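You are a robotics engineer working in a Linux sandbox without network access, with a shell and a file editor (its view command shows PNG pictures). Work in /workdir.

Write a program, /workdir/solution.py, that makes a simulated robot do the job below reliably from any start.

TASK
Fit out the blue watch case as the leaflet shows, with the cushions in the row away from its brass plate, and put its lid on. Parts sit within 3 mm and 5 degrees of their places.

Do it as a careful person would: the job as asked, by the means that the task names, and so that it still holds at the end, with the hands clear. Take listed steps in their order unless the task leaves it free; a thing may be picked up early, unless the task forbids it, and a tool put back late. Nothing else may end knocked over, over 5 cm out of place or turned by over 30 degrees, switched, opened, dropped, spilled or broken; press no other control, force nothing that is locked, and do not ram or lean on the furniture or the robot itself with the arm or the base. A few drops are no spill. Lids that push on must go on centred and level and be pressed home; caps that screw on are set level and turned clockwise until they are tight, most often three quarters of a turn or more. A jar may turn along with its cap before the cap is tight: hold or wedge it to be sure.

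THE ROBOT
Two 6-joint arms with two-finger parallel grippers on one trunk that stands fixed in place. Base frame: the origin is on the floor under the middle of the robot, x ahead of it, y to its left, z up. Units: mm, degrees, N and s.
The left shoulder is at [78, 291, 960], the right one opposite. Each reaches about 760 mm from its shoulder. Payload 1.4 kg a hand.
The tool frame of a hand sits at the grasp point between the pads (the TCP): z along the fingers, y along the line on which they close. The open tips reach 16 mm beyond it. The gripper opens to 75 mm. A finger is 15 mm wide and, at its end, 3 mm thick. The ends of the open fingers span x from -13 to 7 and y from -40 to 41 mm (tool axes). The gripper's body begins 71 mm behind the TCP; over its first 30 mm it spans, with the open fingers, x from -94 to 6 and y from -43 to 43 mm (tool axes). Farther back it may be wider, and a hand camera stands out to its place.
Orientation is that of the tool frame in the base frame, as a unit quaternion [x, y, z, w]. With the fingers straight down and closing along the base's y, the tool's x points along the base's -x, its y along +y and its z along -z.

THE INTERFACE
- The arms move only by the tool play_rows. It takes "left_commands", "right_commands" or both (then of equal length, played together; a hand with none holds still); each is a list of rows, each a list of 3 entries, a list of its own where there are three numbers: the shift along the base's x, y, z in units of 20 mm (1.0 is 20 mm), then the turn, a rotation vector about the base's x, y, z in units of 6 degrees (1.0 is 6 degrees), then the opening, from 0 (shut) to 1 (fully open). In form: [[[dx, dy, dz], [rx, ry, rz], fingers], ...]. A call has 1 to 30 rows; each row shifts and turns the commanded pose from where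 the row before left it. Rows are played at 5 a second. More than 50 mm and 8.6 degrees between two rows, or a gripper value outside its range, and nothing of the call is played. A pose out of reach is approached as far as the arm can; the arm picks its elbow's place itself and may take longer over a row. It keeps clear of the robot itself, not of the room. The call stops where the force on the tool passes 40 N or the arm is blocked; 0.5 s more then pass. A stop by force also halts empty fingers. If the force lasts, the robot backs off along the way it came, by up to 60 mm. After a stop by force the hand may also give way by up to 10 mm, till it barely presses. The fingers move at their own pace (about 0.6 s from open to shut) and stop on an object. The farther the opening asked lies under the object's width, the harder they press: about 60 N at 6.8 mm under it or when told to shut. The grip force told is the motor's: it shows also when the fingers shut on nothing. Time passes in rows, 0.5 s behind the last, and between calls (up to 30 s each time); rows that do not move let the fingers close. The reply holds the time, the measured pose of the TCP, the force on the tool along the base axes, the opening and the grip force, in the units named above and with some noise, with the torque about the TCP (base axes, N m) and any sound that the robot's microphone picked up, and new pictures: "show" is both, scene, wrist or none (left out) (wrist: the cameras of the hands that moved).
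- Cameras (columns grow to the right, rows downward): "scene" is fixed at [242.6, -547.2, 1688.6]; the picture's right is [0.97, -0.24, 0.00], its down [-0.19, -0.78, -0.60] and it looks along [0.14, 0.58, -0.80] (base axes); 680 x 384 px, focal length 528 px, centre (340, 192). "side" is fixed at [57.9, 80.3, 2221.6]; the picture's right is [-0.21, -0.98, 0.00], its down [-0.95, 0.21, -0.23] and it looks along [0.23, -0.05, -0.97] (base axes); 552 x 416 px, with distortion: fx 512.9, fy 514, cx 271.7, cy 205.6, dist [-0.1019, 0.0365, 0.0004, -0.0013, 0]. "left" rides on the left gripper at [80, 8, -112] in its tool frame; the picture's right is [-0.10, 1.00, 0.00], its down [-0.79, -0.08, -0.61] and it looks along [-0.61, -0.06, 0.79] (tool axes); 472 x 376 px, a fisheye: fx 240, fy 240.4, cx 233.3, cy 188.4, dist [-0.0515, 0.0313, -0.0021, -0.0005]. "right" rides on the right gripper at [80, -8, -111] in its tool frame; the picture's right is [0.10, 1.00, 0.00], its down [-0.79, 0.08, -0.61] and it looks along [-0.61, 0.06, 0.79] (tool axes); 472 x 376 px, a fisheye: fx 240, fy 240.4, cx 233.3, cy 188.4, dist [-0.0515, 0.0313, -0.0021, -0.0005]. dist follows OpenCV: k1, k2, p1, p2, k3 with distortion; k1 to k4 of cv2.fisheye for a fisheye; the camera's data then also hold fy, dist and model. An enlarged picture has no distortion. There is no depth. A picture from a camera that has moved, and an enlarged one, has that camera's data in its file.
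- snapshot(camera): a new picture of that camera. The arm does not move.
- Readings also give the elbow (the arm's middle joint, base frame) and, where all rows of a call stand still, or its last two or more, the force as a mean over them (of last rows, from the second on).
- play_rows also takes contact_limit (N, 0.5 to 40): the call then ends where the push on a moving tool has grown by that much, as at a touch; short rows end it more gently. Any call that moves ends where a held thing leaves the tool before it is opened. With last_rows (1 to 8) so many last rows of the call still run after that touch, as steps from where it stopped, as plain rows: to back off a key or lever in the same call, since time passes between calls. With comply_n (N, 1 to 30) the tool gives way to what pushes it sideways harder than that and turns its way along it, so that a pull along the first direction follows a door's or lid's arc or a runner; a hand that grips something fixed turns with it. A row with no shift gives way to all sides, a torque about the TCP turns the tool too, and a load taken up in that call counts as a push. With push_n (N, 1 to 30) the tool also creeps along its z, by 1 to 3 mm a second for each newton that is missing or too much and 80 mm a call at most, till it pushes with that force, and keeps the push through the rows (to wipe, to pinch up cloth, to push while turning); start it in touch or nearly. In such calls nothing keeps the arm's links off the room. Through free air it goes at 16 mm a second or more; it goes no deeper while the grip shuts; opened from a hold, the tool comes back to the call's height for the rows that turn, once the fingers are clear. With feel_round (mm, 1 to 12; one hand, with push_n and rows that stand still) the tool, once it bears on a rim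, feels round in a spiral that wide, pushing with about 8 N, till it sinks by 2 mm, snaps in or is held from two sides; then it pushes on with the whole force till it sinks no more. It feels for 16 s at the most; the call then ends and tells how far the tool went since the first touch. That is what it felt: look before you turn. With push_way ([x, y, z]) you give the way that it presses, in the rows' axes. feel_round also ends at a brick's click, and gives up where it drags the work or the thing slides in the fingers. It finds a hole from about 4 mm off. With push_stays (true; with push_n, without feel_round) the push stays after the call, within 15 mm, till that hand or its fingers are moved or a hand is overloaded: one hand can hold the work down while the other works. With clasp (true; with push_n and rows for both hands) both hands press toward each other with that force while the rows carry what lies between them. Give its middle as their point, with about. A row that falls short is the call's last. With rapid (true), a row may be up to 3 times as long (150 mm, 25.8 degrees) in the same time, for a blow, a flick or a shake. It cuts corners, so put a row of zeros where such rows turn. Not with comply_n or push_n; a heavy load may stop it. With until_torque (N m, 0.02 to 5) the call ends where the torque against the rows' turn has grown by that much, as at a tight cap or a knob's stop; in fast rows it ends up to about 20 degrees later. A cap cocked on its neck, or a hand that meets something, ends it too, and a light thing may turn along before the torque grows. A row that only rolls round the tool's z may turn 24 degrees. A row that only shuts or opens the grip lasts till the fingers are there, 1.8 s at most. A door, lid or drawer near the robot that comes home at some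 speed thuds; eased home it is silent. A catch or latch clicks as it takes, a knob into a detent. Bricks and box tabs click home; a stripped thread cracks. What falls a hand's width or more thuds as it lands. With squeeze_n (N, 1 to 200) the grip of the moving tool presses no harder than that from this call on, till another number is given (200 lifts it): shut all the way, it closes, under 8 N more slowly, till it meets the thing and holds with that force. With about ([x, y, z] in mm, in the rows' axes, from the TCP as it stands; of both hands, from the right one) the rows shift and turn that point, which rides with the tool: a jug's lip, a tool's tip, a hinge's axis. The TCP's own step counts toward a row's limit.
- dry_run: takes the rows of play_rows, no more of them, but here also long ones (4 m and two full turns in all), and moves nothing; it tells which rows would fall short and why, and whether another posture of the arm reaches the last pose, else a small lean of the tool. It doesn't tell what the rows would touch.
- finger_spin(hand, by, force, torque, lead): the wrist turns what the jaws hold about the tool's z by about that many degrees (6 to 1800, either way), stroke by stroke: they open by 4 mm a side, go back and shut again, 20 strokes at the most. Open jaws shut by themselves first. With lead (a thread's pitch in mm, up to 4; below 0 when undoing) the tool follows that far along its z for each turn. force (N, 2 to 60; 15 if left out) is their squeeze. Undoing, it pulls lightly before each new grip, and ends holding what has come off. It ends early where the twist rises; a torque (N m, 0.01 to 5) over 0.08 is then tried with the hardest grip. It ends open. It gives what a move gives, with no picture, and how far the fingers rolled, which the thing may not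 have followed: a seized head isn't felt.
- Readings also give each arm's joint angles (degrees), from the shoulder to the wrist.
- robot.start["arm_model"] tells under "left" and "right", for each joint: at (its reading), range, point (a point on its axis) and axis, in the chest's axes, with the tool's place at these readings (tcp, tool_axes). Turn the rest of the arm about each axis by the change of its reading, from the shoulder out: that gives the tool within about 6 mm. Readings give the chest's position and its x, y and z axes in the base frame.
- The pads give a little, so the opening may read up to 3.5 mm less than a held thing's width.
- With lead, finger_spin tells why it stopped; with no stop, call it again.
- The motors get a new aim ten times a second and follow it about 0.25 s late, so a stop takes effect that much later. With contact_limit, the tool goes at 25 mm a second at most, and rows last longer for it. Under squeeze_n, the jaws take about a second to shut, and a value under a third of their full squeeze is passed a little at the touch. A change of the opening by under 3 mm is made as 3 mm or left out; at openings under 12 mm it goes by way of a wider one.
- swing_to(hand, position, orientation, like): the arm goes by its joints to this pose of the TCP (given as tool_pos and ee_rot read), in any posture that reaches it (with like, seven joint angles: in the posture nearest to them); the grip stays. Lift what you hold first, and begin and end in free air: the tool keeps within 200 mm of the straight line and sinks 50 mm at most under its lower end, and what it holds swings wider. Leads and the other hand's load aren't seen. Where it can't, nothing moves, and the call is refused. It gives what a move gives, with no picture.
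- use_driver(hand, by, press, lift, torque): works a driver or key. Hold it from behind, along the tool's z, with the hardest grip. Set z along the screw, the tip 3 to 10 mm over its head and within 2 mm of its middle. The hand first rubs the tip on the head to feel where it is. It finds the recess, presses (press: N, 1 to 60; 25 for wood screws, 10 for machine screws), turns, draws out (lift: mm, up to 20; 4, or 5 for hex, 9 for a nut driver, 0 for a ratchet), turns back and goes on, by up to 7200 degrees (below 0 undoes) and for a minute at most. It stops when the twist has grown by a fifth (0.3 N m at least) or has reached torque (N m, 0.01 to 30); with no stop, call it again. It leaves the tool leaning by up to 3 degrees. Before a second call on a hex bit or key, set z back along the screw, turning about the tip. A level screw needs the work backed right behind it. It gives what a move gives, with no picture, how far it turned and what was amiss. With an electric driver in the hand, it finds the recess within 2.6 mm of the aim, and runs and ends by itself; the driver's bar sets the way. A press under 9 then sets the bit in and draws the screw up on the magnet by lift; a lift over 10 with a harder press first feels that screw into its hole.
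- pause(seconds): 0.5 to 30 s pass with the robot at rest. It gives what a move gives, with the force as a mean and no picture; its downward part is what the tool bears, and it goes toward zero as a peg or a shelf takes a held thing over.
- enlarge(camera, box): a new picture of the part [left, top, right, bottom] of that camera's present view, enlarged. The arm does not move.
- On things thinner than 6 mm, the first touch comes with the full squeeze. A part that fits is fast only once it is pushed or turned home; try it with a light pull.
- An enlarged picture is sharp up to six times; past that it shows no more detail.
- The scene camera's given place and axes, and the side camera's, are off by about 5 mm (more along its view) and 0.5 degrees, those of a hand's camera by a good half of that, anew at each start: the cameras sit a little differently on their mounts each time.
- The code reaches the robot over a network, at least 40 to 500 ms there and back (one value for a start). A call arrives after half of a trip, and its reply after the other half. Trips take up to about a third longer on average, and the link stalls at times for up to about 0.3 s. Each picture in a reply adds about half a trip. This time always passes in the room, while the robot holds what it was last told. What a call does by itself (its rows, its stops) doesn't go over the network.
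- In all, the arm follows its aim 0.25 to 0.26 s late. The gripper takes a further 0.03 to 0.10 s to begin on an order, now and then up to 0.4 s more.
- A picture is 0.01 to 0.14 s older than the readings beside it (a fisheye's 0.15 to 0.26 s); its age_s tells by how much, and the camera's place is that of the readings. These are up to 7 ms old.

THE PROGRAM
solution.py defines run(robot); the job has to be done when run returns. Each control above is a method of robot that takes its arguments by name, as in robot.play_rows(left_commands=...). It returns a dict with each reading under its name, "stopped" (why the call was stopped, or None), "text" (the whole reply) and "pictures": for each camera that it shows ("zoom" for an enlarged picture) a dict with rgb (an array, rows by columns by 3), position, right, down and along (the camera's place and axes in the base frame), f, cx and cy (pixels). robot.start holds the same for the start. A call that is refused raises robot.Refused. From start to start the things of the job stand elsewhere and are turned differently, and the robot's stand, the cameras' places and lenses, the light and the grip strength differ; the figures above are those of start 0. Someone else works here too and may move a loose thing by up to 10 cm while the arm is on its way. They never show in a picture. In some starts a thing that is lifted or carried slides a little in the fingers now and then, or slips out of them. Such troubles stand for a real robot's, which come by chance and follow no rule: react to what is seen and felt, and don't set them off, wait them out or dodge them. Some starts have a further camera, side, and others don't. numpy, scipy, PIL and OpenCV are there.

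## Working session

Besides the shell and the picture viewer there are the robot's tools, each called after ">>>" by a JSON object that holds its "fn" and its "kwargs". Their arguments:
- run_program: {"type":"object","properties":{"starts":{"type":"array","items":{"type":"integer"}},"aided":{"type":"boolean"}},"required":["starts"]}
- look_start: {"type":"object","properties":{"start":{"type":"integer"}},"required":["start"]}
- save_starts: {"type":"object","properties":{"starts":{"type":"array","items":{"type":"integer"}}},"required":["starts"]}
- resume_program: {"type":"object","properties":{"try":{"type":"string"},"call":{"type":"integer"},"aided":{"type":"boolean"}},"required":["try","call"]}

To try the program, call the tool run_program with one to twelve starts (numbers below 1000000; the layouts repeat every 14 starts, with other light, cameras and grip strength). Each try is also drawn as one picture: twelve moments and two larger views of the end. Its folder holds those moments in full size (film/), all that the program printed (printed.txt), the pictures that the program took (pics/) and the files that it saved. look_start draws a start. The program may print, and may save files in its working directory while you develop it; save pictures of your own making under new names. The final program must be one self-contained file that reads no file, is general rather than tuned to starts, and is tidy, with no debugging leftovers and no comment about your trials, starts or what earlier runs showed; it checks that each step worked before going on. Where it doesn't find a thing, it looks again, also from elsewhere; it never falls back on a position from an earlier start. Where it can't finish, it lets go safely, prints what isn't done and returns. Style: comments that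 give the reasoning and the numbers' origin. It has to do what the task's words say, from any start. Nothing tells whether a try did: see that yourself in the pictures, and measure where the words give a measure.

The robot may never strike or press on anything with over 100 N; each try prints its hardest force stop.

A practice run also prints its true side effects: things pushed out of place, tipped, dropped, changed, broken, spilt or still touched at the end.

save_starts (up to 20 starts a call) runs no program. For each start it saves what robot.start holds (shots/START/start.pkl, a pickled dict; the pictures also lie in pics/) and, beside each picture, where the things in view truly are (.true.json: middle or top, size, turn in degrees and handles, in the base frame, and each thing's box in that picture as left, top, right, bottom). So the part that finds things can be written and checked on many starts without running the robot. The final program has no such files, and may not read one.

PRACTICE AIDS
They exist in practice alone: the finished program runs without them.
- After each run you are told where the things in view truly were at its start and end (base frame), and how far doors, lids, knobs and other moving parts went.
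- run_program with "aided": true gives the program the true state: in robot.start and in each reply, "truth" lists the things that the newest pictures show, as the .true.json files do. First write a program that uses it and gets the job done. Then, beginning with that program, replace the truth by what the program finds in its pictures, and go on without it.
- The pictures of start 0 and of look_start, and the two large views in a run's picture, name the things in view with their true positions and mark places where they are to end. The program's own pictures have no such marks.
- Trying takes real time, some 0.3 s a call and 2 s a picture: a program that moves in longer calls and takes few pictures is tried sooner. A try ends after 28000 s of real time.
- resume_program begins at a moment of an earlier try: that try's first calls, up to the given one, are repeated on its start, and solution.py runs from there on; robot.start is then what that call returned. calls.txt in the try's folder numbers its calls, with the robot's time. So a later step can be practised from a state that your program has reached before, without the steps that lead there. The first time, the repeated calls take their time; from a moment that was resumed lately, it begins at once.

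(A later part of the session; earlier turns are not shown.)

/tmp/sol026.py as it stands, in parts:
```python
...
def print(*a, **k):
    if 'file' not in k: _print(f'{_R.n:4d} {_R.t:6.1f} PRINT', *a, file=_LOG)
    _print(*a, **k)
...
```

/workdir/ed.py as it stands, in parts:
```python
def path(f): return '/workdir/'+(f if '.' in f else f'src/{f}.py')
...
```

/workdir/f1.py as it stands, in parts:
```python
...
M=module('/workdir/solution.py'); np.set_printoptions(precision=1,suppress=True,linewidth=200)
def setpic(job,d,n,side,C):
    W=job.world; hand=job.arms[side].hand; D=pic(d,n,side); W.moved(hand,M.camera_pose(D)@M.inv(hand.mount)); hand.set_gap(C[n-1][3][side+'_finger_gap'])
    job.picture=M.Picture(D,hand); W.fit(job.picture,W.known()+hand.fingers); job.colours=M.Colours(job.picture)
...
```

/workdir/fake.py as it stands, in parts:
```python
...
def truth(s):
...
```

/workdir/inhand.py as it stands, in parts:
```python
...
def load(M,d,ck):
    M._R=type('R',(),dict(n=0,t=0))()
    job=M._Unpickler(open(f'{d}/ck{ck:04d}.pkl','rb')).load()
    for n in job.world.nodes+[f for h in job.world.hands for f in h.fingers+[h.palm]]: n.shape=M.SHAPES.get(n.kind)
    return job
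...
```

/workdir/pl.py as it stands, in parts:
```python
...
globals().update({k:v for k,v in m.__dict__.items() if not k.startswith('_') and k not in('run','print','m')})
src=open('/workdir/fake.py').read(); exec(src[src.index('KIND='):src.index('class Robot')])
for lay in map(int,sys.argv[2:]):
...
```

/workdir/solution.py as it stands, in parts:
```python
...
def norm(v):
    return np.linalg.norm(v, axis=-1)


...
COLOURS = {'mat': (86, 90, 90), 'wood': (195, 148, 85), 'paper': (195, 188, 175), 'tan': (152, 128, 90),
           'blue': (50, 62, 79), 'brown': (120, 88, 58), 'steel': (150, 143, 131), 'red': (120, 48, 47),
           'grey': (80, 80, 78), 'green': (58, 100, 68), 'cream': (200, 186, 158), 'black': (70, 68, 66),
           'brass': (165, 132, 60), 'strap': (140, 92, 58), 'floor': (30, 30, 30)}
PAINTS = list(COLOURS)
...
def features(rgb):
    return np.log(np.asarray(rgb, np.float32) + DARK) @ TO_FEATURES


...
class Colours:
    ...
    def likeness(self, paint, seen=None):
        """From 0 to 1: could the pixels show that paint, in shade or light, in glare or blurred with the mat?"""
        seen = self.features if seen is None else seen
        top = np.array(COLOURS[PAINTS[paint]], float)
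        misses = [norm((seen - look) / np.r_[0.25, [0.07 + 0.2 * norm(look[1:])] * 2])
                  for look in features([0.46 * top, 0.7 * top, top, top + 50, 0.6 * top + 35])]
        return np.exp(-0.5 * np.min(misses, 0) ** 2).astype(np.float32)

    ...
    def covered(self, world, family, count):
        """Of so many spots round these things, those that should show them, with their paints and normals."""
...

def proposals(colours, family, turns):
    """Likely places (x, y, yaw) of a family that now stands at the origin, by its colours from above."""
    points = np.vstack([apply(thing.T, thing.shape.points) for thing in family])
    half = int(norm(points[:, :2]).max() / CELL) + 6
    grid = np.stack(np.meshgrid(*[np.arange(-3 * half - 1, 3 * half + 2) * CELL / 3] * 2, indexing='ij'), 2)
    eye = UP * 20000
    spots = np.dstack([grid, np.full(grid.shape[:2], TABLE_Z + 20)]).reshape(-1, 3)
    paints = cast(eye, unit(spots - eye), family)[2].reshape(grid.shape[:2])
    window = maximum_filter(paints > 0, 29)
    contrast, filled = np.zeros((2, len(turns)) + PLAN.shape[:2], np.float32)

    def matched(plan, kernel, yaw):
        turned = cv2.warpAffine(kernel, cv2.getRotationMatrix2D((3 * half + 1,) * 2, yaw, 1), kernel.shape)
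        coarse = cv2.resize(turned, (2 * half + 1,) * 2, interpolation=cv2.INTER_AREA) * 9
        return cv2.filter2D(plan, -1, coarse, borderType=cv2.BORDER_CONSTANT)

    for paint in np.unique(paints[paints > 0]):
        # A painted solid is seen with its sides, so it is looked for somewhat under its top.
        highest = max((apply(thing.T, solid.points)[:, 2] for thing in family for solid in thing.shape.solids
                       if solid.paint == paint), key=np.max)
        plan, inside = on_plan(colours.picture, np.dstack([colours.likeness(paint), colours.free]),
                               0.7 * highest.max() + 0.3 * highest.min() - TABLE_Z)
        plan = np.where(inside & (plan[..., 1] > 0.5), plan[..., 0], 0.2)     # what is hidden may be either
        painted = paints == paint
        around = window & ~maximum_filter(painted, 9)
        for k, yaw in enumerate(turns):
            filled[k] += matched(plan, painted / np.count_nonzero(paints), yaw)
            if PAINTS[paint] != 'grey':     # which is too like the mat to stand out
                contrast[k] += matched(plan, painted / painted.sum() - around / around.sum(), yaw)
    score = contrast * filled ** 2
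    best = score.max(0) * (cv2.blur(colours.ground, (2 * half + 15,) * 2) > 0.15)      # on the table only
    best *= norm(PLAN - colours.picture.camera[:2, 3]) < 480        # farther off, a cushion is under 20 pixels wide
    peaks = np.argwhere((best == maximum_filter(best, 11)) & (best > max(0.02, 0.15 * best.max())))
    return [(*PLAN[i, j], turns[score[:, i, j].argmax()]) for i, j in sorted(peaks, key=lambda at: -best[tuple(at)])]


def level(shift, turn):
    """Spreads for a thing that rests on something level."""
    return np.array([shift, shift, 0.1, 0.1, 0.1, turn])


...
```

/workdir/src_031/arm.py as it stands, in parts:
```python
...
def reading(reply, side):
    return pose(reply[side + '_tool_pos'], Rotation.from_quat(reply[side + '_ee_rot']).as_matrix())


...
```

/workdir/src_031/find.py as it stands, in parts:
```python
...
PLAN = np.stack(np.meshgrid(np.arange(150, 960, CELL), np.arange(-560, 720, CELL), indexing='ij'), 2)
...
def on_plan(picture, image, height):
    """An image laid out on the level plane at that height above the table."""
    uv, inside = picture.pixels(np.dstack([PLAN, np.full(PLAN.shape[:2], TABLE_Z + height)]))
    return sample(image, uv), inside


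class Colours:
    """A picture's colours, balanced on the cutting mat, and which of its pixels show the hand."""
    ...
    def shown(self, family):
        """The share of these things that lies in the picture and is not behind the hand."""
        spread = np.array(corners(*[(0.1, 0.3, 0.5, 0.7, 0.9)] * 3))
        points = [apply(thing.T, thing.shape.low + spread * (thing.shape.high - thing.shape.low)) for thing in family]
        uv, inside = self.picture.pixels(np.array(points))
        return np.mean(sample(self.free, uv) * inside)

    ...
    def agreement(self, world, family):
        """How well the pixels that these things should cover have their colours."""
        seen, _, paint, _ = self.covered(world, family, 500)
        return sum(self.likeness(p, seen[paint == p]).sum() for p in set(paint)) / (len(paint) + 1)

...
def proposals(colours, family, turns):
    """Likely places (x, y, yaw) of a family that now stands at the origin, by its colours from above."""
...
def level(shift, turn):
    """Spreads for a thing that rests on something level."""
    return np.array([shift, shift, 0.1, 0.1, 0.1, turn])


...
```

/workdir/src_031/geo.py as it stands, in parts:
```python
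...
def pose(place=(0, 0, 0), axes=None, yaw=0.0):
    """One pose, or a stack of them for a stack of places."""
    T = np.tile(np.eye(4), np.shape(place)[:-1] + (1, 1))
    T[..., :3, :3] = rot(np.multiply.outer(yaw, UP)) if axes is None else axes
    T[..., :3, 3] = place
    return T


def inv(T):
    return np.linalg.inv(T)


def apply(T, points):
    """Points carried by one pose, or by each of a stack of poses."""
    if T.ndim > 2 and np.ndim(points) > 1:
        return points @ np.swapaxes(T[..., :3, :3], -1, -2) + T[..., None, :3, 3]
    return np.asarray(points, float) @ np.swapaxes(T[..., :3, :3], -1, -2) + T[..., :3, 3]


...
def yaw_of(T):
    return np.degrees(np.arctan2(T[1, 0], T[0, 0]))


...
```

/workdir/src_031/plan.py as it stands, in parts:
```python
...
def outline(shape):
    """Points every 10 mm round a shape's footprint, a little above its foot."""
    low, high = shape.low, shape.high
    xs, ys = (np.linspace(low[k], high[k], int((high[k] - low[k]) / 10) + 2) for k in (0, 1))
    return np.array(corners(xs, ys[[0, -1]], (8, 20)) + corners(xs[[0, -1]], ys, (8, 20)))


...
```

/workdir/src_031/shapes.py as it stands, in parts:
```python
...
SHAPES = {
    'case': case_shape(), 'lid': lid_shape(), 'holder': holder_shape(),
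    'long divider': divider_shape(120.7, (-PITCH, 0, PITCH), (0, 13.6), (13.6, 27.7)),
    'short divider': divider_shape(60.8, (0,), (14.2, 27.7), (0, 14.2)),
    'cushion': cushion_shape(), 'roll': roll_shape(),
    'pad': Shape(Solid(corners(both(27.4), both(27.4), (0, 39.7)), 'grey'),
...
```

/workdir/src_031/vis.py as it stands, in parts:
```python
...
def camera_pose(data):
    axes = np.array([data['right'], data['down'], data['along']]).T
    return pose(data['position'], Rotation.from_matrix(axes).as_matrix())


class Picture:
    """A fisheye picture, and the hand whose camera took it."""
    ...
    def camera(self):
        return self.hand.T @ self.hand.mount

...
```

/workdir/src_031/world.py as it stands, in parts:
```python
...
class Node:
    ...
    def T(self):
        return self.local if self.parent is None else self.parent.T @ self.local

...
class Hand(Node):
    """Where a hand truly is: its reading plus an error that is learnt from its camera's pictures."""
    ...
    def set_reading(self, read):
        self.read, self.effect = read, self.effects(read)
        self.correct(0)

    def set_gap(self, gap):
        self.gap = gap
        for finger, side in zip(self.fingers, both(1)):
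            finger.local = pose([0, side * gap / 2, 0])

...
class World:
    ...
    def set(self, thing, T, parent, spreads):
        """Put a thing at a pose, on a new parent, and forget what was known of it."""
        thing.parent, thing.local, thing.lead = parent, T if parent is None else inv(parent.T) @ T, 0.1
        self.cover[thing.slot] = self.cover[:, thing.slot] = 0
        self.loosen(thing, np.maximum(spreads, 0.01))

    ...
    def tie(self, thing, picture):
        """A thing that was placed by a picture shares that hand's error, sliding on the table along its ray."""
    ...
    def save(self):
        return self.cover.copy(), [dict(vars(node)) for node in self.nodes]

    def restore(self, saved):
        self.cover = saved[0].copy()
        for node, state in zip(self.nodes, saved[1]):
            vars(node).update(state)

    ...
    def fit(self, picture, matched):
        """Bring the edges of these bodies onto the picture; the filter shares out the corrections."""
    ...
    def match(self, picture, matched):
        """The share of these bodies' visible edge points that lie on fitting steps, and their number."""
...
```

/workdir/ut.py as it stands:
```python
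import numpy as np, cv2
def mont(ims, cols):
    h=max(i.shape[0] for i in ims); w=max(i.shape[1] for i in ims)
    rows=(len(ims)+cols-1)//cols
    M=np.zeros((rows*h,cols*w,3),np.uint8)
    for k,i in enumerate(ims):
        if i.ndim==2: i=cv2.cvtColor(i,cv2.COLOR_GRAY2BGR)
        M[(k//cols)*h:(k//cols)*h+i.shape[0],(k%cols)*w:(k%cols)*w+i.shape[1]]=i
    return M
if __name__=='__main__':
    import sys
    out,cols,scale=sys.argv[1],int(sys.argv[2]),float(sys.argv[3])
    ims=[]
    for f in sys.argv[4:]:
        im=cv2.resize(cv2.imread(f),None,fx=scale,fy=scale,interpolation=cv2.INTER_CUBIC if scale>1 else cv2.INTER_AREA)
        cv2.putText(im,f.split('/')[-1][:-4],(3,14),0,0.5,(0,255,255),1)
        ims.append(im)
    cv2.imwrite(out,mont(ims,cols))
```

View /workdir/v/a403.png

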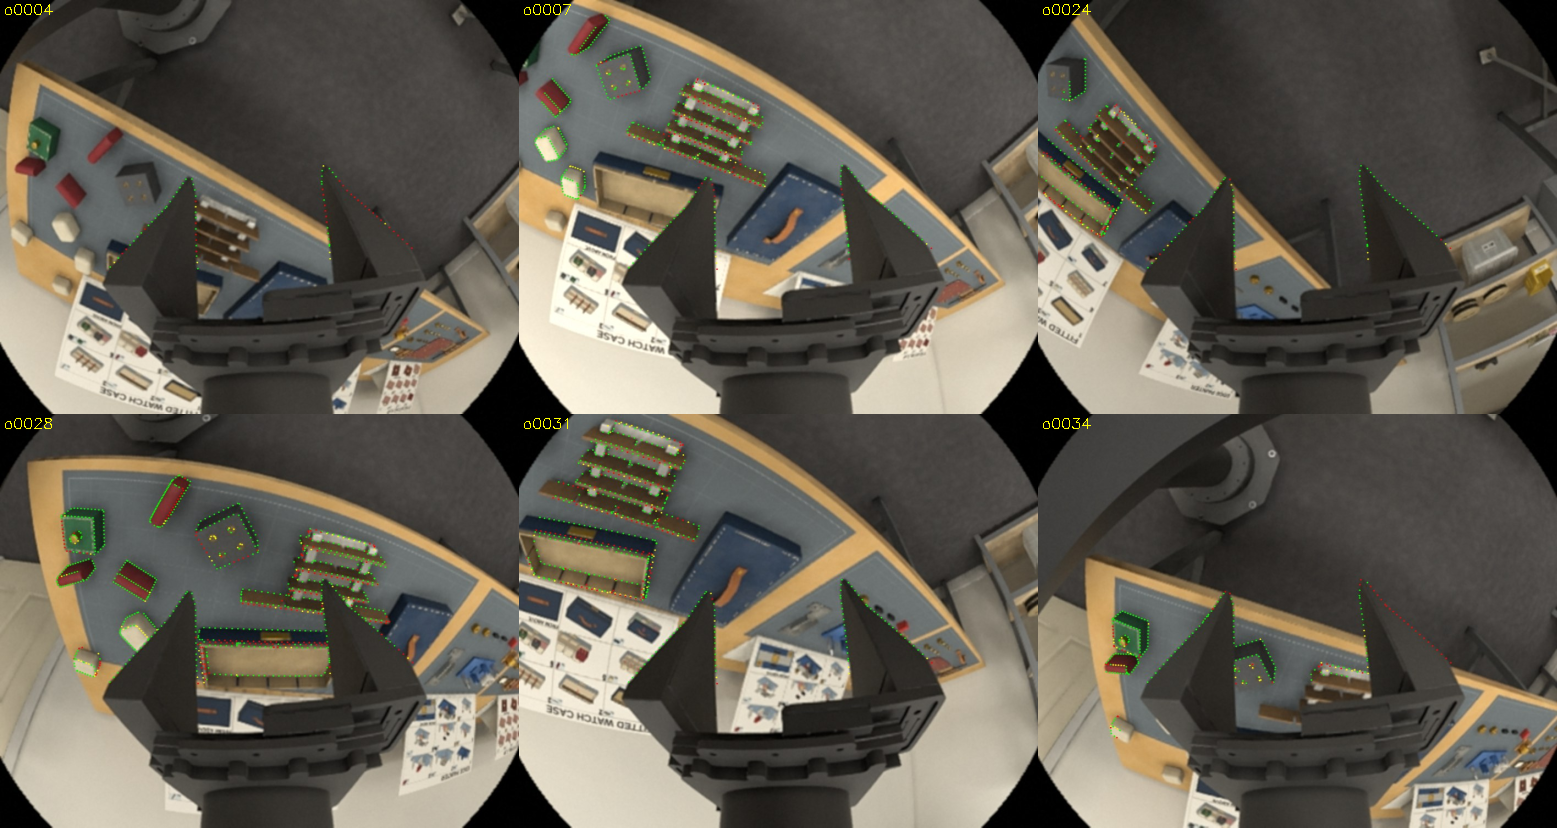

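```bash
cd /workdir; cat inhand.py; cat replay.py; cat > t25.py <<'E'
from f1 import *
d='/workdir/runs/032_start403'; C=pickle.load(open(d+'/calls.pkl','rb'))
for n in (7,31,51):
    job=load(M,d,41); setpic(job,d,n,'left',C); W=job.world; col=job.colours; P=job.picture
    lid=job.parts[-1]; before=W.save()
    lid.local=M.pose(M.UP*M.TABLE_Z); fam=[lid]
    pr=M.proposals(col,fam,np.arange(0,180,10)); print(n,'camera',P.camera[:3,3],'proposals',np.array(pr[:8]))
    for x,y,yaw in pr[:4]+[(792,222,139)]:
        W.restore(before); W.set(lid,M.pose([x,y,M.TABLE_Z],yaw=yaw),None,M.level(7,4)); W.tie(lid,P); sh=col.shown(fam); W.fit(P,fam)
        print('  ',x,y,yaw,'shown',round(sh,2),'match',W.match(P,fam),'agree',col.agreement(W,fam),lid.T[:3,3],M.yaw_of(lid.T))
E
PYTHONPATH=/workdir python3 t25.py
```

```text
"""Offline: re-estimates a recorded move from its checkpoint up to the first held views."""
import sys,re,pickle,glob,json,cv2,numpy as np
from replay import module
def moves(d,kind):
    out=[];ck=None
    for l in open(d+'/dbg.txt'):
        w=l.split()
        if 'checkpoint' in l: ck=int(w[0])
        if 'MOVE' in l: m=re.search(r'MOVE (.*) (left|right) lean (\d+)',l); cur=dict(ck=ck,n=int(w[0]),kind=m.group(1),side=m.group(2),lean=int(m.group(3)),at=np.array(l.split('from [')[1].split(']')[0].split(),float),held=[]); out.append(cur)
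        if 'in hand' in l: cur['grip']=int(w[0])
        if ' held [' in l: cur['held'].append(int(w[0]))
    return [m for m in out if m['kind']==kind and m['held'] and m['ck']==m['n']]
_P={}
def pic(d,n,side):
    if d not in _P:
        C=pickle.load(open(d+'/calls.pkl','rb'))
        _P[d]=dict(zip([c[0] for c in C if c[1]=='snapshot'],[f for f in sorted(glob.glob(d+'/pics/*.png'),key=lambda f:int(f.split('/')[-1].split('_')[0])) if '/000' not in f]))
    f=_P[d][n]; assert side in f; j=json.load(open(f[:-4]+'.json')); j['rgb']=cv2.imread(f)[...,::-1].copy(); return j
def load(M,d,ck):
    M._R=type('R',(),dict(n=0,t=0))()
    job=M._Unpickler(open(f'{d}/ck{ck:04d}.pkl','rb')).load()
    for n in job.world.nodes+[f for h in job.world.hands for f in h.fingers+[h.palm]]: n.shape=M.SHAPES.get(n.kind)
    return job
def LOOSE(M,W,th,hand):
    if getattr(M,'GRAV',0):
        g=np.r_[hand.T[2,:3],0,0,0]*6; W.cover[th.slot,th.slot]+=np.outer(g,g); W.loosen(th,[.3,.1,.3,.1,M.GRAV,.1])
    else: W.loosen(th,[3,.3,3,.3,3,.3])
def run(M,d,C,m,upto=2):
    job=load(M,d,m['ck']); W=job.world; arm=job.arms[m['side']]; hand=arm.hand
    th=min((t for t in W.known() if t.kind==m['kind']),key=lambda t:np.linalg.norm(t.T[:3,3]-m['at'])); P=[]
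    for n in range(m['ck']+1,m['held'][:upto][-1]+1):
        _,name,kw,r=C[n]
        if name!='snapshot':
            for a in job.arms.values(): a.take_in(r)
            continue
        D=pic(d,n,m['side']); W.moved(hand,M.camera_pose(D)@M.inv(hand.mount)); p=M.Picture(D,hand)
        if n==m['grip']:
            if th.kind in M.SMALL: job.square(th,hand)
            W.loosen(th,M.level(1,2))
        for t in W.known():
            if t.parent is None: W.loosen(t,M.level(.3,.15))
        if n<=m['grip']: W.fit(p,W.known()+hand.fingers)
        else: W.fit(p,[t for t in W.known() if t is not th]+hand.fingers)
        if n==m['grip']: W.set(th,th.T,hand,[.01]*6)
        if n>=m['grip']:
            s=W.save(); l0=th.local; m0=W.match(p,[th])
            if n==m['grip']: W.set(th,th.T,hand,[.01]*6)
            LOOSE(M,W,th,hand); W.fit(p,[th]); P.append((M.twist_to(l0,th.local)[[0,2,4]],m0,W.match(p,[th]))); W.restore(s)
    return P
if __name__=='__main__':
    kind=sys.argv[1]; M=module('/workdir/solution.py'); exec(sys.argv[2],M.__dict__); A=[]
    for d in sys.argv[3:]:
        d='/workdir/runs/'+d; C={c[0]:c for c in pickle.load(open(d+'/calls.pkl','rb'))}
        for m in moves(d,kind):
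            P=run(M,d,C,m); A+=[p[0] for p in P]
            print(m['n'],'L%d'%m['lean'],' '.join(f'{p[0]} {p[1][0]*p[1][1]:.0f}>{p[2][0]*p[2][1]:.0f}' for p in P))
    print('median',np.median(A,0),'mad',np.median(abs(A-np.median(A,0)),0))
"""Replays a recorded try through its own solution.py (or another), with hooks."""
import sys,os,pickle,glob,json,types,copy,cv2,numpy as np
class Fake:
    Refused=RuntimeError
    def __init__(s,d):
        s.C=pickle.load(open(d+'/calls.pkl','rb')); s.i=0
        s.pics=[f for f in sorted(glob.glob(d+'/pics/*.png'),key=lambda f:int(os.path.basename(f).split('_')[0])) if not os.path.basename(f).startswith('000')]
        st=int(d.split('start')[-1]); f=f'/workdir/shots/{st}/start.pkl'
        s.start=pickle.load(open(f if os.path.exists(f) else f'/workdir/shots/{st%14}/start.pkl','rb'))
        if os.path.exists(d+'/start.pkl'): s.start=pickle.load(open(d+'/start.pkl','rb'))
    def __getattr__(s,name):
        def call(**kw):
            if s.i>=len(s.C): raise SystemExit
            n,nm,k,r=s.C[s.i]; s.i+=1
            if nm!=name: print('diverged at',n,nm,name); raise SystemExit
            r=dict(r)
            if name=='snapshot':
                f=s.pics.pop(0); j=json.load(open(f[:-4]+'.json')); j['rgb']=cv2.imread(f)[...,::-1].copy(); r['pictures']={kw['camera']:j}
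            return r
        return call
def module(path):
    os.makedirs('/tmp/rp%d'%os.getpid(),exist_ok=True); os.chdir('/tmp/rp%d'%os.getpid())
    m=types.ModuleType('sol'); sys.modules['sol']=m; exec(compile(open(path).read(),path,'exec'),m.__dict__); m.dbg_look=lambda *a:None
    return mTraceback (most recent call last):
  File "/workdir/t25.py", line 1, in <module>
    from f1 import *
  File "/workdir/f1.py", line 2, in <module>
    import sys,pickle,glob,time,cv2,numpy as np
ModuleNotFoundError: No module named 'cv2'
```

```bash
cd /workdir; echo $PYTHONPATH; python3 t25.py
```

```text
  File "/workdir/t25.py", line 4, in <module>
    job=load(M,d,41); setpic(job,d,n,'left',C); W=job.world; col=job.colours; P=job.picture
                      ~~~~~~^^^^^^^^^^^^^^^^^^
  File "/workdir/f1.py", line 8, in setpic
    W=job.world; hand=job.arms[side].hand; D=pic(d,n,side); W.moved(hand,M.camera_pose(D)@M.inv(hand.mount)); hand.set_gap(C[n-1][3][side+'_finger_gap'])
                                                                                                                           ~~~~~~~~~^^^^^^^^^^^^^^^^^^^^
KeyError: 'left_finger_gap'
```

```bash
cd /workdir; sed -i "s/C=pickle.load(open(d+'\/calls.pkl','rb'))/C={c[0]:c for c in pickle.load(open(d+'\/calls.pkl','rb'))}/" t25.py; python3 t25.py
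```

```text
7 camera [ 368.1  272.9 1087.2] proposals []
   792 222 139 shown 1.0 match (np.float64(0.918450437487543), np.float64(106.31663341564914)) agree 0.69725597 [788.5 226.5 740. ] 138.69599170850157
31 camera [ 436.1  334.8 1026.9] proposals []
   792 222 139 shown 0.87 match (np.float64(0.9087272410621796), np.float64(115.44203587294365)) agree 0.5940852 [788.7 226.2 740. ] 138.6968696411259
51 camera [ 369.5  263.8 1084.6] proposals []
   792 222 139 shown 1.0 match (np.float64(0.9076598720751169), np.float64(106.00409289629042)) agree 0.6599749 [787.8 226.1 740. ] 138.73744451293533
```

```bash
cd /workdir; cat > t26.py <<'E'
from f1 import *
import inspect
src=open('/workdir/solution.py').read(); a=src.index('def proposals'); b=src.index('def level(')
exec(src[a:b].replace("    score = contrast * filled ** 2\n","    score = contrast * filled ** 2\n    DBG.update(locals())\n").replace("        painted = paints == paint\n","        painted = paints == paint\n        DBG['plan'+PAINTS[paint]]=plan\n"),M.__dict__); M.DBG={}
d='/workdir/runs/032_start403'; C={c[0]:c for c in pickle.load(open(d+'/calls.pkl','rb'))}
np.set_printoptions(precision=3)
for n in (7,31):
    job=load(M,d,41); setpic(job,d,n,'left',C); W=job.world; col=job.colours; P=job.picture
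    lid=job.parts[-1]; lid.local=M.pose(M.UP*M.TABLE_Z); M.proposals(col,[lid],np.arange(0,180,10)); D=M.DBG
    i,j=int((788-150)/3),int((226+560)/3)
    print(n,'contrast',D['contrast'][14,i,j],'filled',D['filled'][14,i,j],'score',D['score'].max(0)[i-3:i+4,j-3:j+4].max(),'ground',cv2.blur(col.ground,(2*D['half']+15,)*2)[i,j],'dist',np.linalg.norm(np.r_[788,226]-P.camera[:2,3]), [k for k in D if k.startswith('plan')])
    cv2.imwrite(f'/workdir/v/b403_{n}.png',cv2.resize(np.vstack([np.hstack([D[k] for k in D if k.startswith('plan') and len(k)>4]+[col.ground])])*255,None,fx=1,fy=1))
    W.set(lid,M.pose([788,226,M.TABLE_Z],yaw=138.7),None,M.level(1,1)); W.fit(P,[lid]); seen,rgb,paint,nrm=col.covered(W,[lid],3000)
    for p in set(paint): print(M.PAINTS[p],(paint==p).sum(),np.median(rgb[paint==p],0),np.median(seen[paint==p],0),M.features(np.array(M.COLOURS[M.PAINTS[p]],float)),np.mean(col.likeness(p,seen[paint==p])))
print(M.COLOURS)
E
python3 t26.py; grep -n "def features" -A8 src/*.py
```

```text
7 contrast 0.4848671 filled 0.6267449 score 0.21395531 ground 0.08305444 dist 422.5245060598546 ['planblue', 'planstrap', 'plan']
blue 1504 [65.889 79.224 95.478] [ 4.495 -0.441 -0.003] [ 4.314 -0.46  -0.03 ] 0.69418377
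strap 84 [160.842 109.967  72.197] [4.756 0.718 0.012] [4.639 0.93  0.016] 0.713404
31 contrast 0.41196996 filled 0.52057195 score 0.13651668 ground 0.018919474 dist 368.3309268775255 ['planblue', 'planstrap', 'plan']
blue 1531 [56.    67.055 80.787] [ 4.547 -0.472  0.006] [ 4.314 -0.46  -0.03 ] 0.6018026
strap 74 [141.045  93.004  59.315] [4.792 0.829 0.03 ] [4.639 0.93  0.016] 0.65773314
{'mat': (86, 90, 90), 'wood': (195, 148, 85), 'paper': (195, 188, 175), 'tan': (152, 128, 90), 'blue': (50, 62, 79), 'brown': (120, 88, 58), 'steel': (150, 143, 131), 'red': (120, 48, 47), 'grey': (80, 80, 78), 'green': (58, 100, 68), 'cream': (200, 186, 158), 'black': (70, 68, 66), 'brass': (165, 132, 60), 'strap': (140, 92, 58), 'floor': (30, 30, 30)}
src/vis.py:13:def features(rgb):
src/vis.py-14-    return np.log(np.asarray(rgb, np.float32) + DARK) @ TO_FEATURES
src/vis.py-15-
src/vis.py-16-
src/vis.py-17-def expected_colour(paint, normals):
src/vis.py-18-    """The light comes from above: upright faces are less than half as bright as level ones."""
src/vis.py-19-    shade = np.where(normals[:, 2] > LIT, 1.0, 0.46)
src/vis.py-20-    return features(np.array(list(COLOURS.values()))[paint] * shade[:, None])
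src/vis.py-21-[ WARN:0@1.288] global loadsave.cpp:1063 imwrite_ Unsupported depth image for selected encoder is fallbacked to CV_8U.
```

View /workdir/v/b403_7.png

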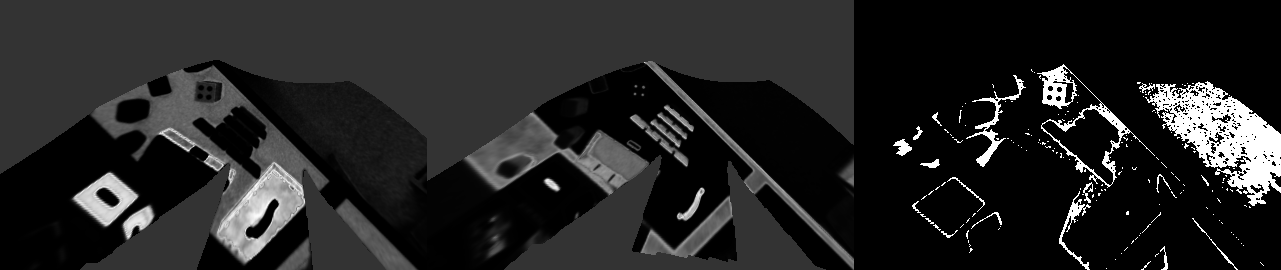

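```bash
cd /workdir; cat src/arm.py; grep -n "Colours(\|\.ground" src/*.py; sed -n 1,200p fake.py | head -60
```

```text
from plan import *
# ------------------------------------------------------------------------------------------------
# Moving one arm. Goals are true poses of the jaws; the rows are differences of readings.
# ------------------------------------------------------------------------------------------------

FAST, SLOW, CREEP = 35.0, 8.0, 2.5      # mm a row; a degree counts like 5 mm
SAFE_Z = TABLE_Z + 75                   # 20 mm above the highest thing, the lid's strap
TRAIL = np.array([0.13, 0.42, 0.22, 0.25, 0.2, 0.14])   # degrees by which friction holds each joint back


class Trouble(Exception):
    """A step didn't go as planned. The job then takes stock and plans anew."""


def reading(reply, side):
    return pose(reply[side + '_tool_pos'], Rotation.from_quat(reply[side + '_ee_rot']).as_matrix())


def over(jaws, height):
    """The jaws' pose drawn back upward, square to the line on which they close."""
    return pose(height * unit(UP - jaws[:3, 1] * jaws[2, 1])) @ jaws


def spaced(poses, pace):
    """Poses for the rows along a path. They start and end gently, or the soft arm would swing."""
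    twists = np.array([twist_to(a, b) for a, b in zip(poses, poses[1:])])
    efforts = np.maximum(norm(twists[:, :3]), 5 * norm(twists[:, 3:])) / pace + 1e-9
    ends = np.cumsum(efforts)
    rows = np.arange(1.0, np.ceil(ends[-1] + min(2, ends[-1])) + 1)
    speeds = np.minimum(np.minimum(rows, rows[::-1]), 3)
    marks = np.cumsum(speeds) / speeds.sum() * ends[-1]
    which = np.minimum(np.searchsorted(ends, marks), len(ends) - 1)
    return nudged(poses[which], twists[which] * (1 - (ends[which] - marks) / efforts[which])[:, None])


class Arm:
    def __init__(self, robot, world, hand):
        self.robot, self.world, self.hand, self.side = robot, world, hand, hand.kind
        self.opening, self.squeeze = 75.0, 0.0
        self.aim = hand.read        # what the arm would read if nothing held it back
        self.trail = np.zeros(6)
        self.felt = np.zeros(3)     # the upward force on the tool, and the torques about x and y

    @property
    def load(self):
        return next((thing for thing in self.world.known() if thing.parent is self.hand), None)

    def jaws_for(self, T):
        """Where the jaws are when their load is at T."""
        return T @ inv(self.load.local) @ self.hand.jaws.local

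    def take_in(self, reply):
        self.world.moved(self.hand, reading(reply, self.side))
        self.hand.set_gap(reply[self.side + '_finger_gap'])
        self.squeeze = reply[self.side + '_gripper_force']
        force = reply.get(self.side + '_mean force', reply[self.side + '_ft_force'])
        self.felt = np.r_[force[2], reply[self.side + '_torque'][:2]]

    def play(self, steps, **options):
        rows = [[(step[:3] / 20).tolist(), (step[3:] / 6).tolist(), self.opening / 75] for step in steps]
        for first in range(0, len(rows), 30):
            reply = self.robot.play_rows(**{self.side + '_commands': rows[first:first + 30]}, **options)
            self.take_in(reply)
            if reply['stopped']:
                self.aim = self.hand.read
                raise Trouble(reply['stopped'])

    def follow(self, jaws, pace):
        """Go through these poses. The rows start from the reading, which mends the last move's error."""
        path = np.concatenate([[self.hand.read], self.hand.reading_for(np.array(jaws))])
        aims = np.concatenate([path[:1], spaced(path, pace)])
        steps = [twist_to(a, b) for a, b in zip(aims, aims[1:])] + [np.zeros(6)]
        # A joint that turns round stands still till its friction is taken up, so that much is added.
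        steps[0] = steps[0] + self.turn_joints(5 * twist_to(*path[-2:]), path[-1])
        self.aim = path[-1]
        self.play(steps)

    def turn_joints(self, twist, read):
        """Keep track of how the joints trail. Gives the part of the twist that is lost in that."""
        joints, before = self.hand.effects(read)[:, 6:12], self.trail
        self.trail = np.clip(before + np.linalg.lstsq(joints, twist, rcond=None)[0], -TRAIL, TRAIL)
        return joints @ (self.trail - before)

    def inch(self, jaws):
        """A step of a few mm. Half of the last one's error is mended; the rest is mostly chance."""
        start = nudged(self.aim, 0.55 * twist_to(self.aim, self.hand.read))
        step = twist_to(start, self.hand.reading_for(jaws))
        step[2] = min(step[2], 0)       # a step up would overshoot, and lift the part out again
        self.aim = nudged(start, step)
        self.turn_joints(step, self.aim)
        rows = int(np.ceil(max(norm(step[:3]), 2 * norm(step[3:]), 2) / 1.5))
        self.play([step / rows] * rows + [np.zeros(6)] * 3)     # still rows give a mean of the force

    def resistance(self, free):
        """How hard something bears from below (N). A push on a long part's end shows best as torque."""
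        grown = self.felt - free
        return grown[0] + 8 * norm(grown[1:])

    def sway(self, twist):
        """Out by that twist, as far to the other side, and back."""
        self.play(np.outer([1] * 4 + [-1] * 8 + [1] * 4 + [0] * 3, twist / 4))

    def go(self, jaws, pace=SLOW):
        self.follow([jaws], pace)

    def rise(self, height, pace=SLOW):
        self.go(raised(self.hand.jaws.T, height), pace)

    def set_fingers(self, opening, squeeze=None):
        self.opening = min(opening, 75.0)
        self.play(np.zeros((2, 6)), **({'squeeze_n': squeeze} if squeeze else {}))

    def settle(self):
        """Wait till the arm has stopped swinging; a picture is older than the readings beside it."""
        for _ in range(8):
            before, gap = self.hand.read, self.hand.gap
            self.take_in(self.robot.pause(seconds=0.5))
            if norm(twist_to(before, self.hand.read)[:3]) < 0.35 and abs(self.hand.gap - gap) < 1:
                break

    def picture(self):
        self.settle()
        data = self.robot.snapshot(camera=self.side)['pictures'][self.side]
        self.world.moved(self.hand, camera_pose(data) @ inv(self.hand.mount))
        return Picture(data, self.hand)

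    def travel(self, goal, leaflet):
        """Up, across and down. The wrist's three joints each turn evenly, so none passes its end."""
        hand, pivot = self.hand, PIVOT[self.side]
        ends, share = np.array([hand.jaws.T, goal]), np.linspace(0, 1, 21)[:, None]
        wrists = apply(ends, WRIST)
        wrist = wrists[0] + share * (wrists[1] - wrists[0])
        out = unit((wrist - pivot) * [1, 1, 0])
        down = np.array([hand_axes(np.degrees(np.arctan2(y, x)), 0) for x, y, _ in out])
        angles = Rotation.from_matrix(np.swapaxes(down[[0, -1]], 1, 2) @ ends[:, :3, :3]).as_euler('YXZ')
        axes = down @ Rotation.from_euler('YXZ', angles[0] + share * (angles[1] - angles[0])).as_matrix()
        path = pose(wrist - axes @ WRIST, axes)
        points = hand_points(self.opening)
        if self.load:
            points = np.vstack([points, apply(inv(hand.jaws.T) @ self.load.T, self.load.shape.points)])
        path[:, 2, 3] += np.maximum(SAFE_Z - apply(path, points)[..., 2].min(1), 0)
        for _ in range(20):     # draw the path in where it is out of reach or near the leaflet
            tight = (hand.spare(path) < 8) & (norm(apply(path, WRIST) - pivot) > 450)
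            tight |= clearance(apply(path, points), [leaflet] if leaflet else []) < 10
            path[:, :3, 3] -= 6 * out * np.minimum(np.convolve(tight, [0.5, 1, 0.5], 'same'), 1)[:, None]
        self.follow([*path, goal], FAST)
        if norm(twist_to(hand.jaws.T, goal)[:3]) > 30:
            raise Trouble(f'the {self.side} arm fell short of its goal')
src/fall.py:87:        bare = cv2.blur(np.max([colours.ground for colours in shots], 0), (5, 5)) > 0.9
src/fall.py:92:        self.ground = (1e5 + cast(1e5 * UP, down, world.known())[0] * down[:, 2]).reshape(PLAN.shape[:2])
src/fall.py:95:        cells = np.clip(np.rint((X[..., :2] - PLAN[0, 0]) / CELL).astype(int), 0, np.array(self.ground.shape) - 1)
src/fall.py:96:        return self.ground[cells[..., 0], cells[..., 1]]
src/fall.py:100:        above = X[..., 2] - self.ground_under(X)
src/fall.py:135:            if lies_flat(thing.shape, T, 12) and np.mean(self.ground_under(apply(T, self.points)) > TABLE_Z + 2) < 0.1:
src/find.py:38:        self.ground = (inside & (seen > [0.4, 0.5]).all(2)).astype(np.float32)
src/find.py:120:    best = score.max(0) * (cv2.blur(colours.ground, (2 * half + 15,) * 2) > 0.15)      # on the table only
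src/job.py:62:        self.colours = Colours(self.picture)
"""An ideal robot with my own renderer: tests the program's flow. fake.py LAYOUT [fault ...]"""
import sys,os,pickle,json,glob,types,time
import numpy as np,cv2
lay=int(sys.argv[1]); FAULT=dict(a.split('=') for a in sys.argv[2:])
d=f'/tmp/fake{lay}'; os.system(f'rm -rf {d}; mkdir {d}'); os.chdir(d)
m=types.ModuleType('sol'); sys.modules['sol']=m; exec(compile(open('/workdir/solution.py').read(),'solution.py','exec'),m.__dict__)
g=m.__dict__; globals().update({k:v for k,v in g.items() if not k.startswith('_') and k not in('run','print','d','m','g')})
KIND={'watch case':'case','long divider':'long divider','short divider':'short divider','watch cushion':'cushion','ring roll':'roll','cufflink pad':'pad','stud coffer':'coffer','case lid':'lid','divider holder':'holder'}
def truth(s):
    seen={}
    for k in (s%14,s%14+14):
      for f in glob.glob(f'/workdir/shots/{k}/pics/*.true.json'):
        for t in json.load(open(f))['things']:
            if t['name'] in KIND and not any(n==t['name'] and norm(np.array(c)-t['centre'])<5 for n,c in seen): seen[(t['name'],tuple(t['centre']))]=t
    out=[(KIND[t['name']],pose(t['centre'][:2]+[740.],yaw=t['yaw'])) for k,t in sorted(seen.items())]
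    L=[T for k,T in out if k=='long divider'][0]; S=[T for k,T in out if k=='short divider'][0]
    if (inv(L)@S)[1,3]>0: L=L@pose(yaw=180)
    H=L@pose([0,-48,0])
    return [x for x in out if 'divider' not in x[0] and x[0]!='holder']+[('holder',H)]+[(k,H@pose([0,y,8])) for (k,_),y in zip(SEATS,HOLDER_SLOTS)]
class Robot:
    class Refused(Exception): pass
    def __init__(s):
        s.start=pickle.load(open(f'/workdir/shots/{lay}/start.pkl','rb')); s.t=0
        s.H={h:Hand(h,reading(s.start,h),camera_pose(s.start['pictures'][h])) for h in PIVOT}
        for h in s.H.values(): h.set_gap(75.)
        s.things=[Node(k,T) for k,T in truth(lay)]; s.case=[t for t in s.things if t.kind=='case'][0]; s.grips=0; s.rows=0
    def held(s,h): return next((t for t in s.things if t.parent is h),None)
    def reply(s,stopped=None):
        r=dict(t=s.t,stopped=stopped,text='')
        for k,h in s.H.items():
            t=s.held(h); f=0
            if t and t is not s.case:
                p=apply(t.T,t.shape.points); c=apply(inv(s.case.T),p); inside=(abs(c[:,:2].mean(0))<[125,65]).all()
                f=max(0,0.8*((SHELL if t.kind=='lid' else FLOOR)*inside+740-p[:,2].min()))
                if inside and FAULT.get('block')==t.kind and s.grips<=int(FAULT.get('till',99)): f=max(0,0.8*(776-p[:,2].min()))
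            r.update({k+'_tool_pos':h.read[:3,3].tolist(),k+'_ee_rot':Rotation.from_matrix(h.read[:3,:3]).as_quat().tolist(),k+'_ft_force':[0,0,f],k+'_torque':[0,0,0],k+'_finger_gap':h.gap,k+'_gripper_force':5.})
        return r
    def leave(s,t,upright=True):
        T=t.T; c=inv(s.case.T)@T; t.parent=None
        if t is not s.case and (abs(c[:2,3])<[120,60]).all(): t.parent=s.case; t.local=pose([*c[:2,3],SHELL if t.kind=='lid' else FLOOR],yaw=yaw_of(c))
        else: t.local=laid_down(t.shape,T)
    def tumble(s,t):
        T=t.T; t.parent=None; rng=np.random.default_rng(int(FAULT.get('seed',0))); turn=[float(x) for x in FAULT.get('lie','0,0,0').split(',')]
        for k in range(3000):
            L=laid_down(t.shape,pose(T[:3,3]+np.r_[rng.normal(0,20+k/10,2),0],rot(UP*rng.uniform(0,360))@rot(turn)))
            if clearance(apply(L,t.shape.skin(200,rng)[0])+3*UP,[(x.shape,x.T) for x in s.things if x is not t],20)>6 and 260<L[0,3]<720: break
        t.local=L; dbg('FAKE fell',t.kind,apply(L,t.shape.centre),L[2,:3],L[:2,2])
    def play_rows(s,**kw):
        for k,h in s.H.items():
            for a,b,o in kw.get(k+'_commands',[]):
                assert norm(a)*20<=50 and norm(b)*6<=8.6 and 0<=o<=1,(a,b,o)
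                new=nudged(h.read,np.r_[np.array(a)*20,np.array(b)*6])
                if s.held(h) and s.grips==int(FAULT.get('bar',-1)) and s.rows>12 and a[2]<0 and new[2,3]<float(FAULT.get('z',835)):
                    s.bar=getattr(s,'bar',new[:2,3])
                    if norm(new[:2,3]-s.bar)<float(FAULT.get('r',60)): a=[a[0],a[1],0]
                s.t+=0.2; h.set_reading(nudged(h.read,np.r_[np.array(a)*20,np.array(b)*6])); t=s.held(h)
                sp=posture(k,h.read)[2]
                if sp<-1: dbg('FAKE out of reach',float(sp))
                if t is None and o==0 and h.gap>1:
                    tip=apply(h.T,np.outer([12,8,4,0,-4],UP))
```

```bash
cd /workdir; cat > t27.py <<'E'
from f1 import *
import json,os
from multiprocessing import Pool
g=M.__dict__; g.update(json=json,glob=glob)
src=open('/workdir/fake.py').read(); exec(src[src.index('KIND='):src.index('class Robot')],g)
TR={l:M.truth(l) for l in range(14)}
cnt=np.zeros(M.PLAN.shape[:2]); HULL={}
for l in range(14):
    feet=np.vstack([M.apply(T,M.outline(M.SHAPES[k]))[:,:2] for k,T in TR[l]]); eq=M.ConvexHull(feet).equations
    HULL[l]=(M.PLAN@eq[:,:2].T+eq[:,2]).max(-1)<0; cnt+=HULL[l]
for k in (14,13,12): p=M.PLAN[cnt>=k]; print(k,len(p),p.mean(0),p.min(0),p.max(0))
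def est(table):
    mat=np.array(M.COLOURS['mat'],float)
    for _ in range(8):
        w=np.exp(-0.5*M.norm((M.features(table)-M.features(mat))/[0.25,0.12,0.06])**2); mat=(w@table+mat)/(w.sum()+1)
    return mat
def one(d):
    st=int(d.split('start')[-1]); l=st%14; out=[]
    S=pickle.load(open(f'/workdir/shots/{l}/start.pkl','rb'))
    fs=[f for f in sorted(glob.glob(d+'/pics/*.png'),key=lambda f:int(f.split('/')[-1].split('_')[0])) if '/000' not in f]
    for i,f in enumerate(fs[:6]+fs[6::25]):
        side='left' if 'left' in f else 'right'; j=json.load(open(f[:-4]+'.json')); j['rgb']=cv2.imread(f)[...,::-1].copy()
        h=M.Hand(side,M.reading(S,side),M.camera_pose(S['pictures'][side])); h.set_gap(75.); h.set_reading(M.camera_pose(j)@M.inv(h.mount))
        P=M.Picture(j,h); col=M.Colours(P)
        seen,inside=M.on_plan(P,np.dstack([cv2.GaussianBlur(P.rgb,(0,0),0.7),col.free]),0); ok=inside&(seen[...,3]>.5)
        old=est(seen[ok&(M.PLAN[...,0]>280)&(M.PLAN[...,0]<700),:3]); ref=est(seen[ok&HULL[l],:3])
        mid=est(seen[ok&(M.norm(M.PLAN-[520,-40])<170),:3])
        out.append((st,l,i,os.path.basename(f),ref,old,mid,int((ok&HULL[l]).sum()),int((ok&(M.norm(M.PLAN-[520,-40])<170)).sum())))
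    return out
R=sum(Pool(8).map(one,sorted(glob.glob('/workdir/runs/03[01]_*')+glob.glob('/workdir/runs/02[789]_*'))),[]); pickle.dump(R,open('/tmp/bal.pkl','wb'))
np.set_printoptions(precision=2); bad=lambda a,b:M.norm((M.features(a)-M.features(b))/[0.25,0.12,0.06])
print(len(R),'old bad',sum(bad(r[4],r[5])>.7 for r in R),'mid bad',sum(bad(r[4],r[6])>.7 for r in R))
for r in R:
    if max(bad(r[4],r[5]),bad(r[4],r[6]))>.7: print(*r[:4],r[4].round(),r[5].round(),r[6].round(),r[7:],round(bad(r[4],r[5]),1),round(bad(r[4],r[6]),1))
F=np.array([M.features(r[4]) for r in R]); print(F.mean(0),F.std(0),F.min(0),F.max(0),M.features(np.array(M.COLOURS['mat'],float)))
E
nproc; time python3 t27.py | cut -c1-200 | tail -70
```

```text
2
14 10802 [518.2   6. ] [ 372. -197.] [657. 256.]
13 16633 [502.   48.9] [ 348. -224.] [660. 385.]
12 19606 [500.7  62.1] [ 348. -242.] [669. 436.]
530 old bad 24 mid bad 21
200 4 4 025_left.png [76. 82. 81.] [75. 81. 81.] [104. 107. 102.] (12542, 2276) 0.0 1.2
200 4 5 031_left.png [69. 75. 74.] [69. 74. 74.] [132. 124. 102.] (9697, 2123) 0.0 3.5
200 4 6 037_left.png [84. 91. 91.] [84. 92. 91.] [61. 65. 63.] (12143, 1786) 0.0 1.3
200 4 8 412_left.png [ 96. 104. 104.] [114. 117. 111.] [ 99. 107. 107.] (13245, 6942) 1.0 0.1
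201 5 6 034_left.png [87. 91. 90.] [86. 90. 89.] [88. 86. 80.] (7262, 2648) 0.1 1.2
201 5 9 547_right.png [73. 78. 79.] [97. 94. 87.] [77. 83. 84.] (4861, 2965) 1.7 0.2
202 6 7 256_left.png [83. 82. 66.] [ 78.  94. 100.] [92. 96. 83.] (7449, 4564) 4.4 1.2
203 7 7 235_right.png [122. 127. 124.] [112. 118. 119.] [207. 200. 182.] (10376, 3085) 0.6 2.2
203 7 9 546_right.png [110. 115. 113.] [108. 113. 112.] [90. 93. 90.] (12540, 4610) 0.1 0.8
207 11 0 005_left.png [83. 89. 91.] [68. 71. 71.] [80. 86. 89.] (20417, 7707) 0.9 0.1
207 11 4 023_right.png [76. 82. 84.] [64. 66. 67.] [72. 79. 81.] (22149, 9431) 1.0 0.2
207 11 7 214_right.png [73. 79. 81.] [62. 64. 63.] [70. 76. 79.] (17596, 6700) 1.1 0.2
207 11 8 386_right.png [81. 88. 90.] [77. 80. 79.] [80. 86. 89.] (12366, 4840) 0.9 0.1
209 13 10 713_left.png [96. 97. 93.] [97. 97. 93.] [100.  96.  87.] (25292, 8937) 0.1 0.9
212 2 10 705_left.png [ 86.  97. 103.] [ 97. 105. 106.] [ 88.  99. 105.] (4530, 841) 0.8 0.1
300 6 6 030_left.png [56. 61. 60.] [60. 64. 64.] [45. 48. 48.] (12478, 8044) 0.2 0.8
303 9 7 240_left.png [103. 116. 120.] [115. 123. 121.] [101. 113. 119.] (12916, 7762) 1.0 0.1
305 11 4 023_right.png [88. 92. 91.] [73. 73. 72.] [82. 86. 86.] (22494, 9438) 1.0 0.2
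305 11 6 032_left.png [87. 84. 81.] [60. 54. 49.] [88. 86. 82.] (15385, 3451) 1.9 0.1
305 11 8 393_left.png [92. 88. 83.] [122. 110.  96.] [92. 89. 86.] (22704, 7136) 1.5 0.3
305 11 9 536_right.png [87. 92. 91.] [90. 93. 91.] [67. 71. 71.] (17314, 5267) 0.3 0.9
312 4 4 025_left.png [91. 95. 89.] [90. 94. 89.] [125. 125. 114.] (12713, 2565) 0.0 1.2
312 4 5 031_left.png [76. 80. 76.] [76. 80. 76.] [150. 135. 105.] (9636, 2113) 0.0 3.8
312 4 6 036_left.png [84. 89. 85.] [84. 89. 85.] [34. 32. 26.] (12187, 1741) 0.0 3.9
312 4 7 312_left.png [104. 109. 104.] [129. 128. 115.] [104. 109. 104.] (13277, 7212) 1.1 0.0
313 5 6 034_left.png [70. 72. 71.] [69. 70. 69.] [66. 63. 59.] (7283, 2766) 0.1 1.2
314 6 6 030_left.png [72. 75. 78.] [78. 81. 83.] [71. 71. 70.] (14794, 4925) 0.3 0.8
319 11 4 024_right.png [78. 82. 82.] [67. 68. 68.] [73. 77. 78.] (22184, 9458) 0.8 0.2
319 11 11 837_right.png [73. 76. 76.] [86. 84. 80.] [78. 82. 83.] (5047, 2274) 1.0 0.4
403 11 0 005_left.png [ 97. 102. 100.] [76. 75. 72.] [94. 98. 97.] (19961, 7506) 1.4 0.1
403 11 1 009_left.png [104. 109. 108.] [92. 93. 90.] [105. 110. 109.] (26247, 9252) 0.8 0.0
403 11 4 022_right.png [85. 89. 87.] [76. 76. 73.] [82. 85. 84.] (22116, 9431) 0.9 0.2
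403 11 6 031_left.png [81. 85. 85.] [60. 58. 55.] [85. 89. 88.] (15397, 3412) 1.8 0.1
403 11 8 246_left.png [84. 88. 88.] [75. 74. 72.] [87. 91. 91.] (16223, 2741) 1.1 0.2
403 11 9 345_left.png [ 95. 100.  99.] [71. 69. 66.] [89. 93. 91.] (5681, 1345) 1.7 0.3
403 11 11 541_right.png [ 95. 100.  98.] [86. 83. 78.] [ 97. 102. 100.] (5829, 2168) 1.3 0.1
403 11 12 641_left.png [ 97. 102. 101.] [78. 78. 75.] [94. 99. 98.] (21621, 8398) 1.2 0.1
403 11 13 740_left.png [84. 89. 87.] [74. 74. 72.] [85. 89. 89.] (25239, 8726) 0.9 0.1
406 0 10 721_left.png [48. 55. 62.] [49. 56. 63.] [82. 87. 83.] (18993, 8670) 0.1 2.7
408 2 6 034_left.png [63. 65. 59.] [67. 69. 63.] [23. 22. 18.] (9161, 1488) 0.2 3.5
410 4 4 025_left.png [69. 71. 68.] [69. 71. 68.] [87. 87. 81.] (12410, 2300) 0.0 0.9
410 4 5 031_left.png [55. 57. 55.] [55. 57. 55.] [99. 88. 69.] (9813, 2140) 0.0 3.6
410 4 8 409_right.png [75. 77. 74.] [76. 78. 73.] [56. 60. 58.] (23179, 3913) 0.2 1.0
411 5 6 035_left.png [78. 83. 83.] [78. 83. 83.] [88. 88. 82.] (7421, 2886) 0.0 1.2
[ 4.61 -0.05  0.05] [0.12 0.07 0.03] [ 4.2  -0.29 -0.02] [4.92 0.23 0.18] [ 4.61 -0.05  0.04]
real	0m41.374s
user	1m17.947s
sys	0m1.159s
```

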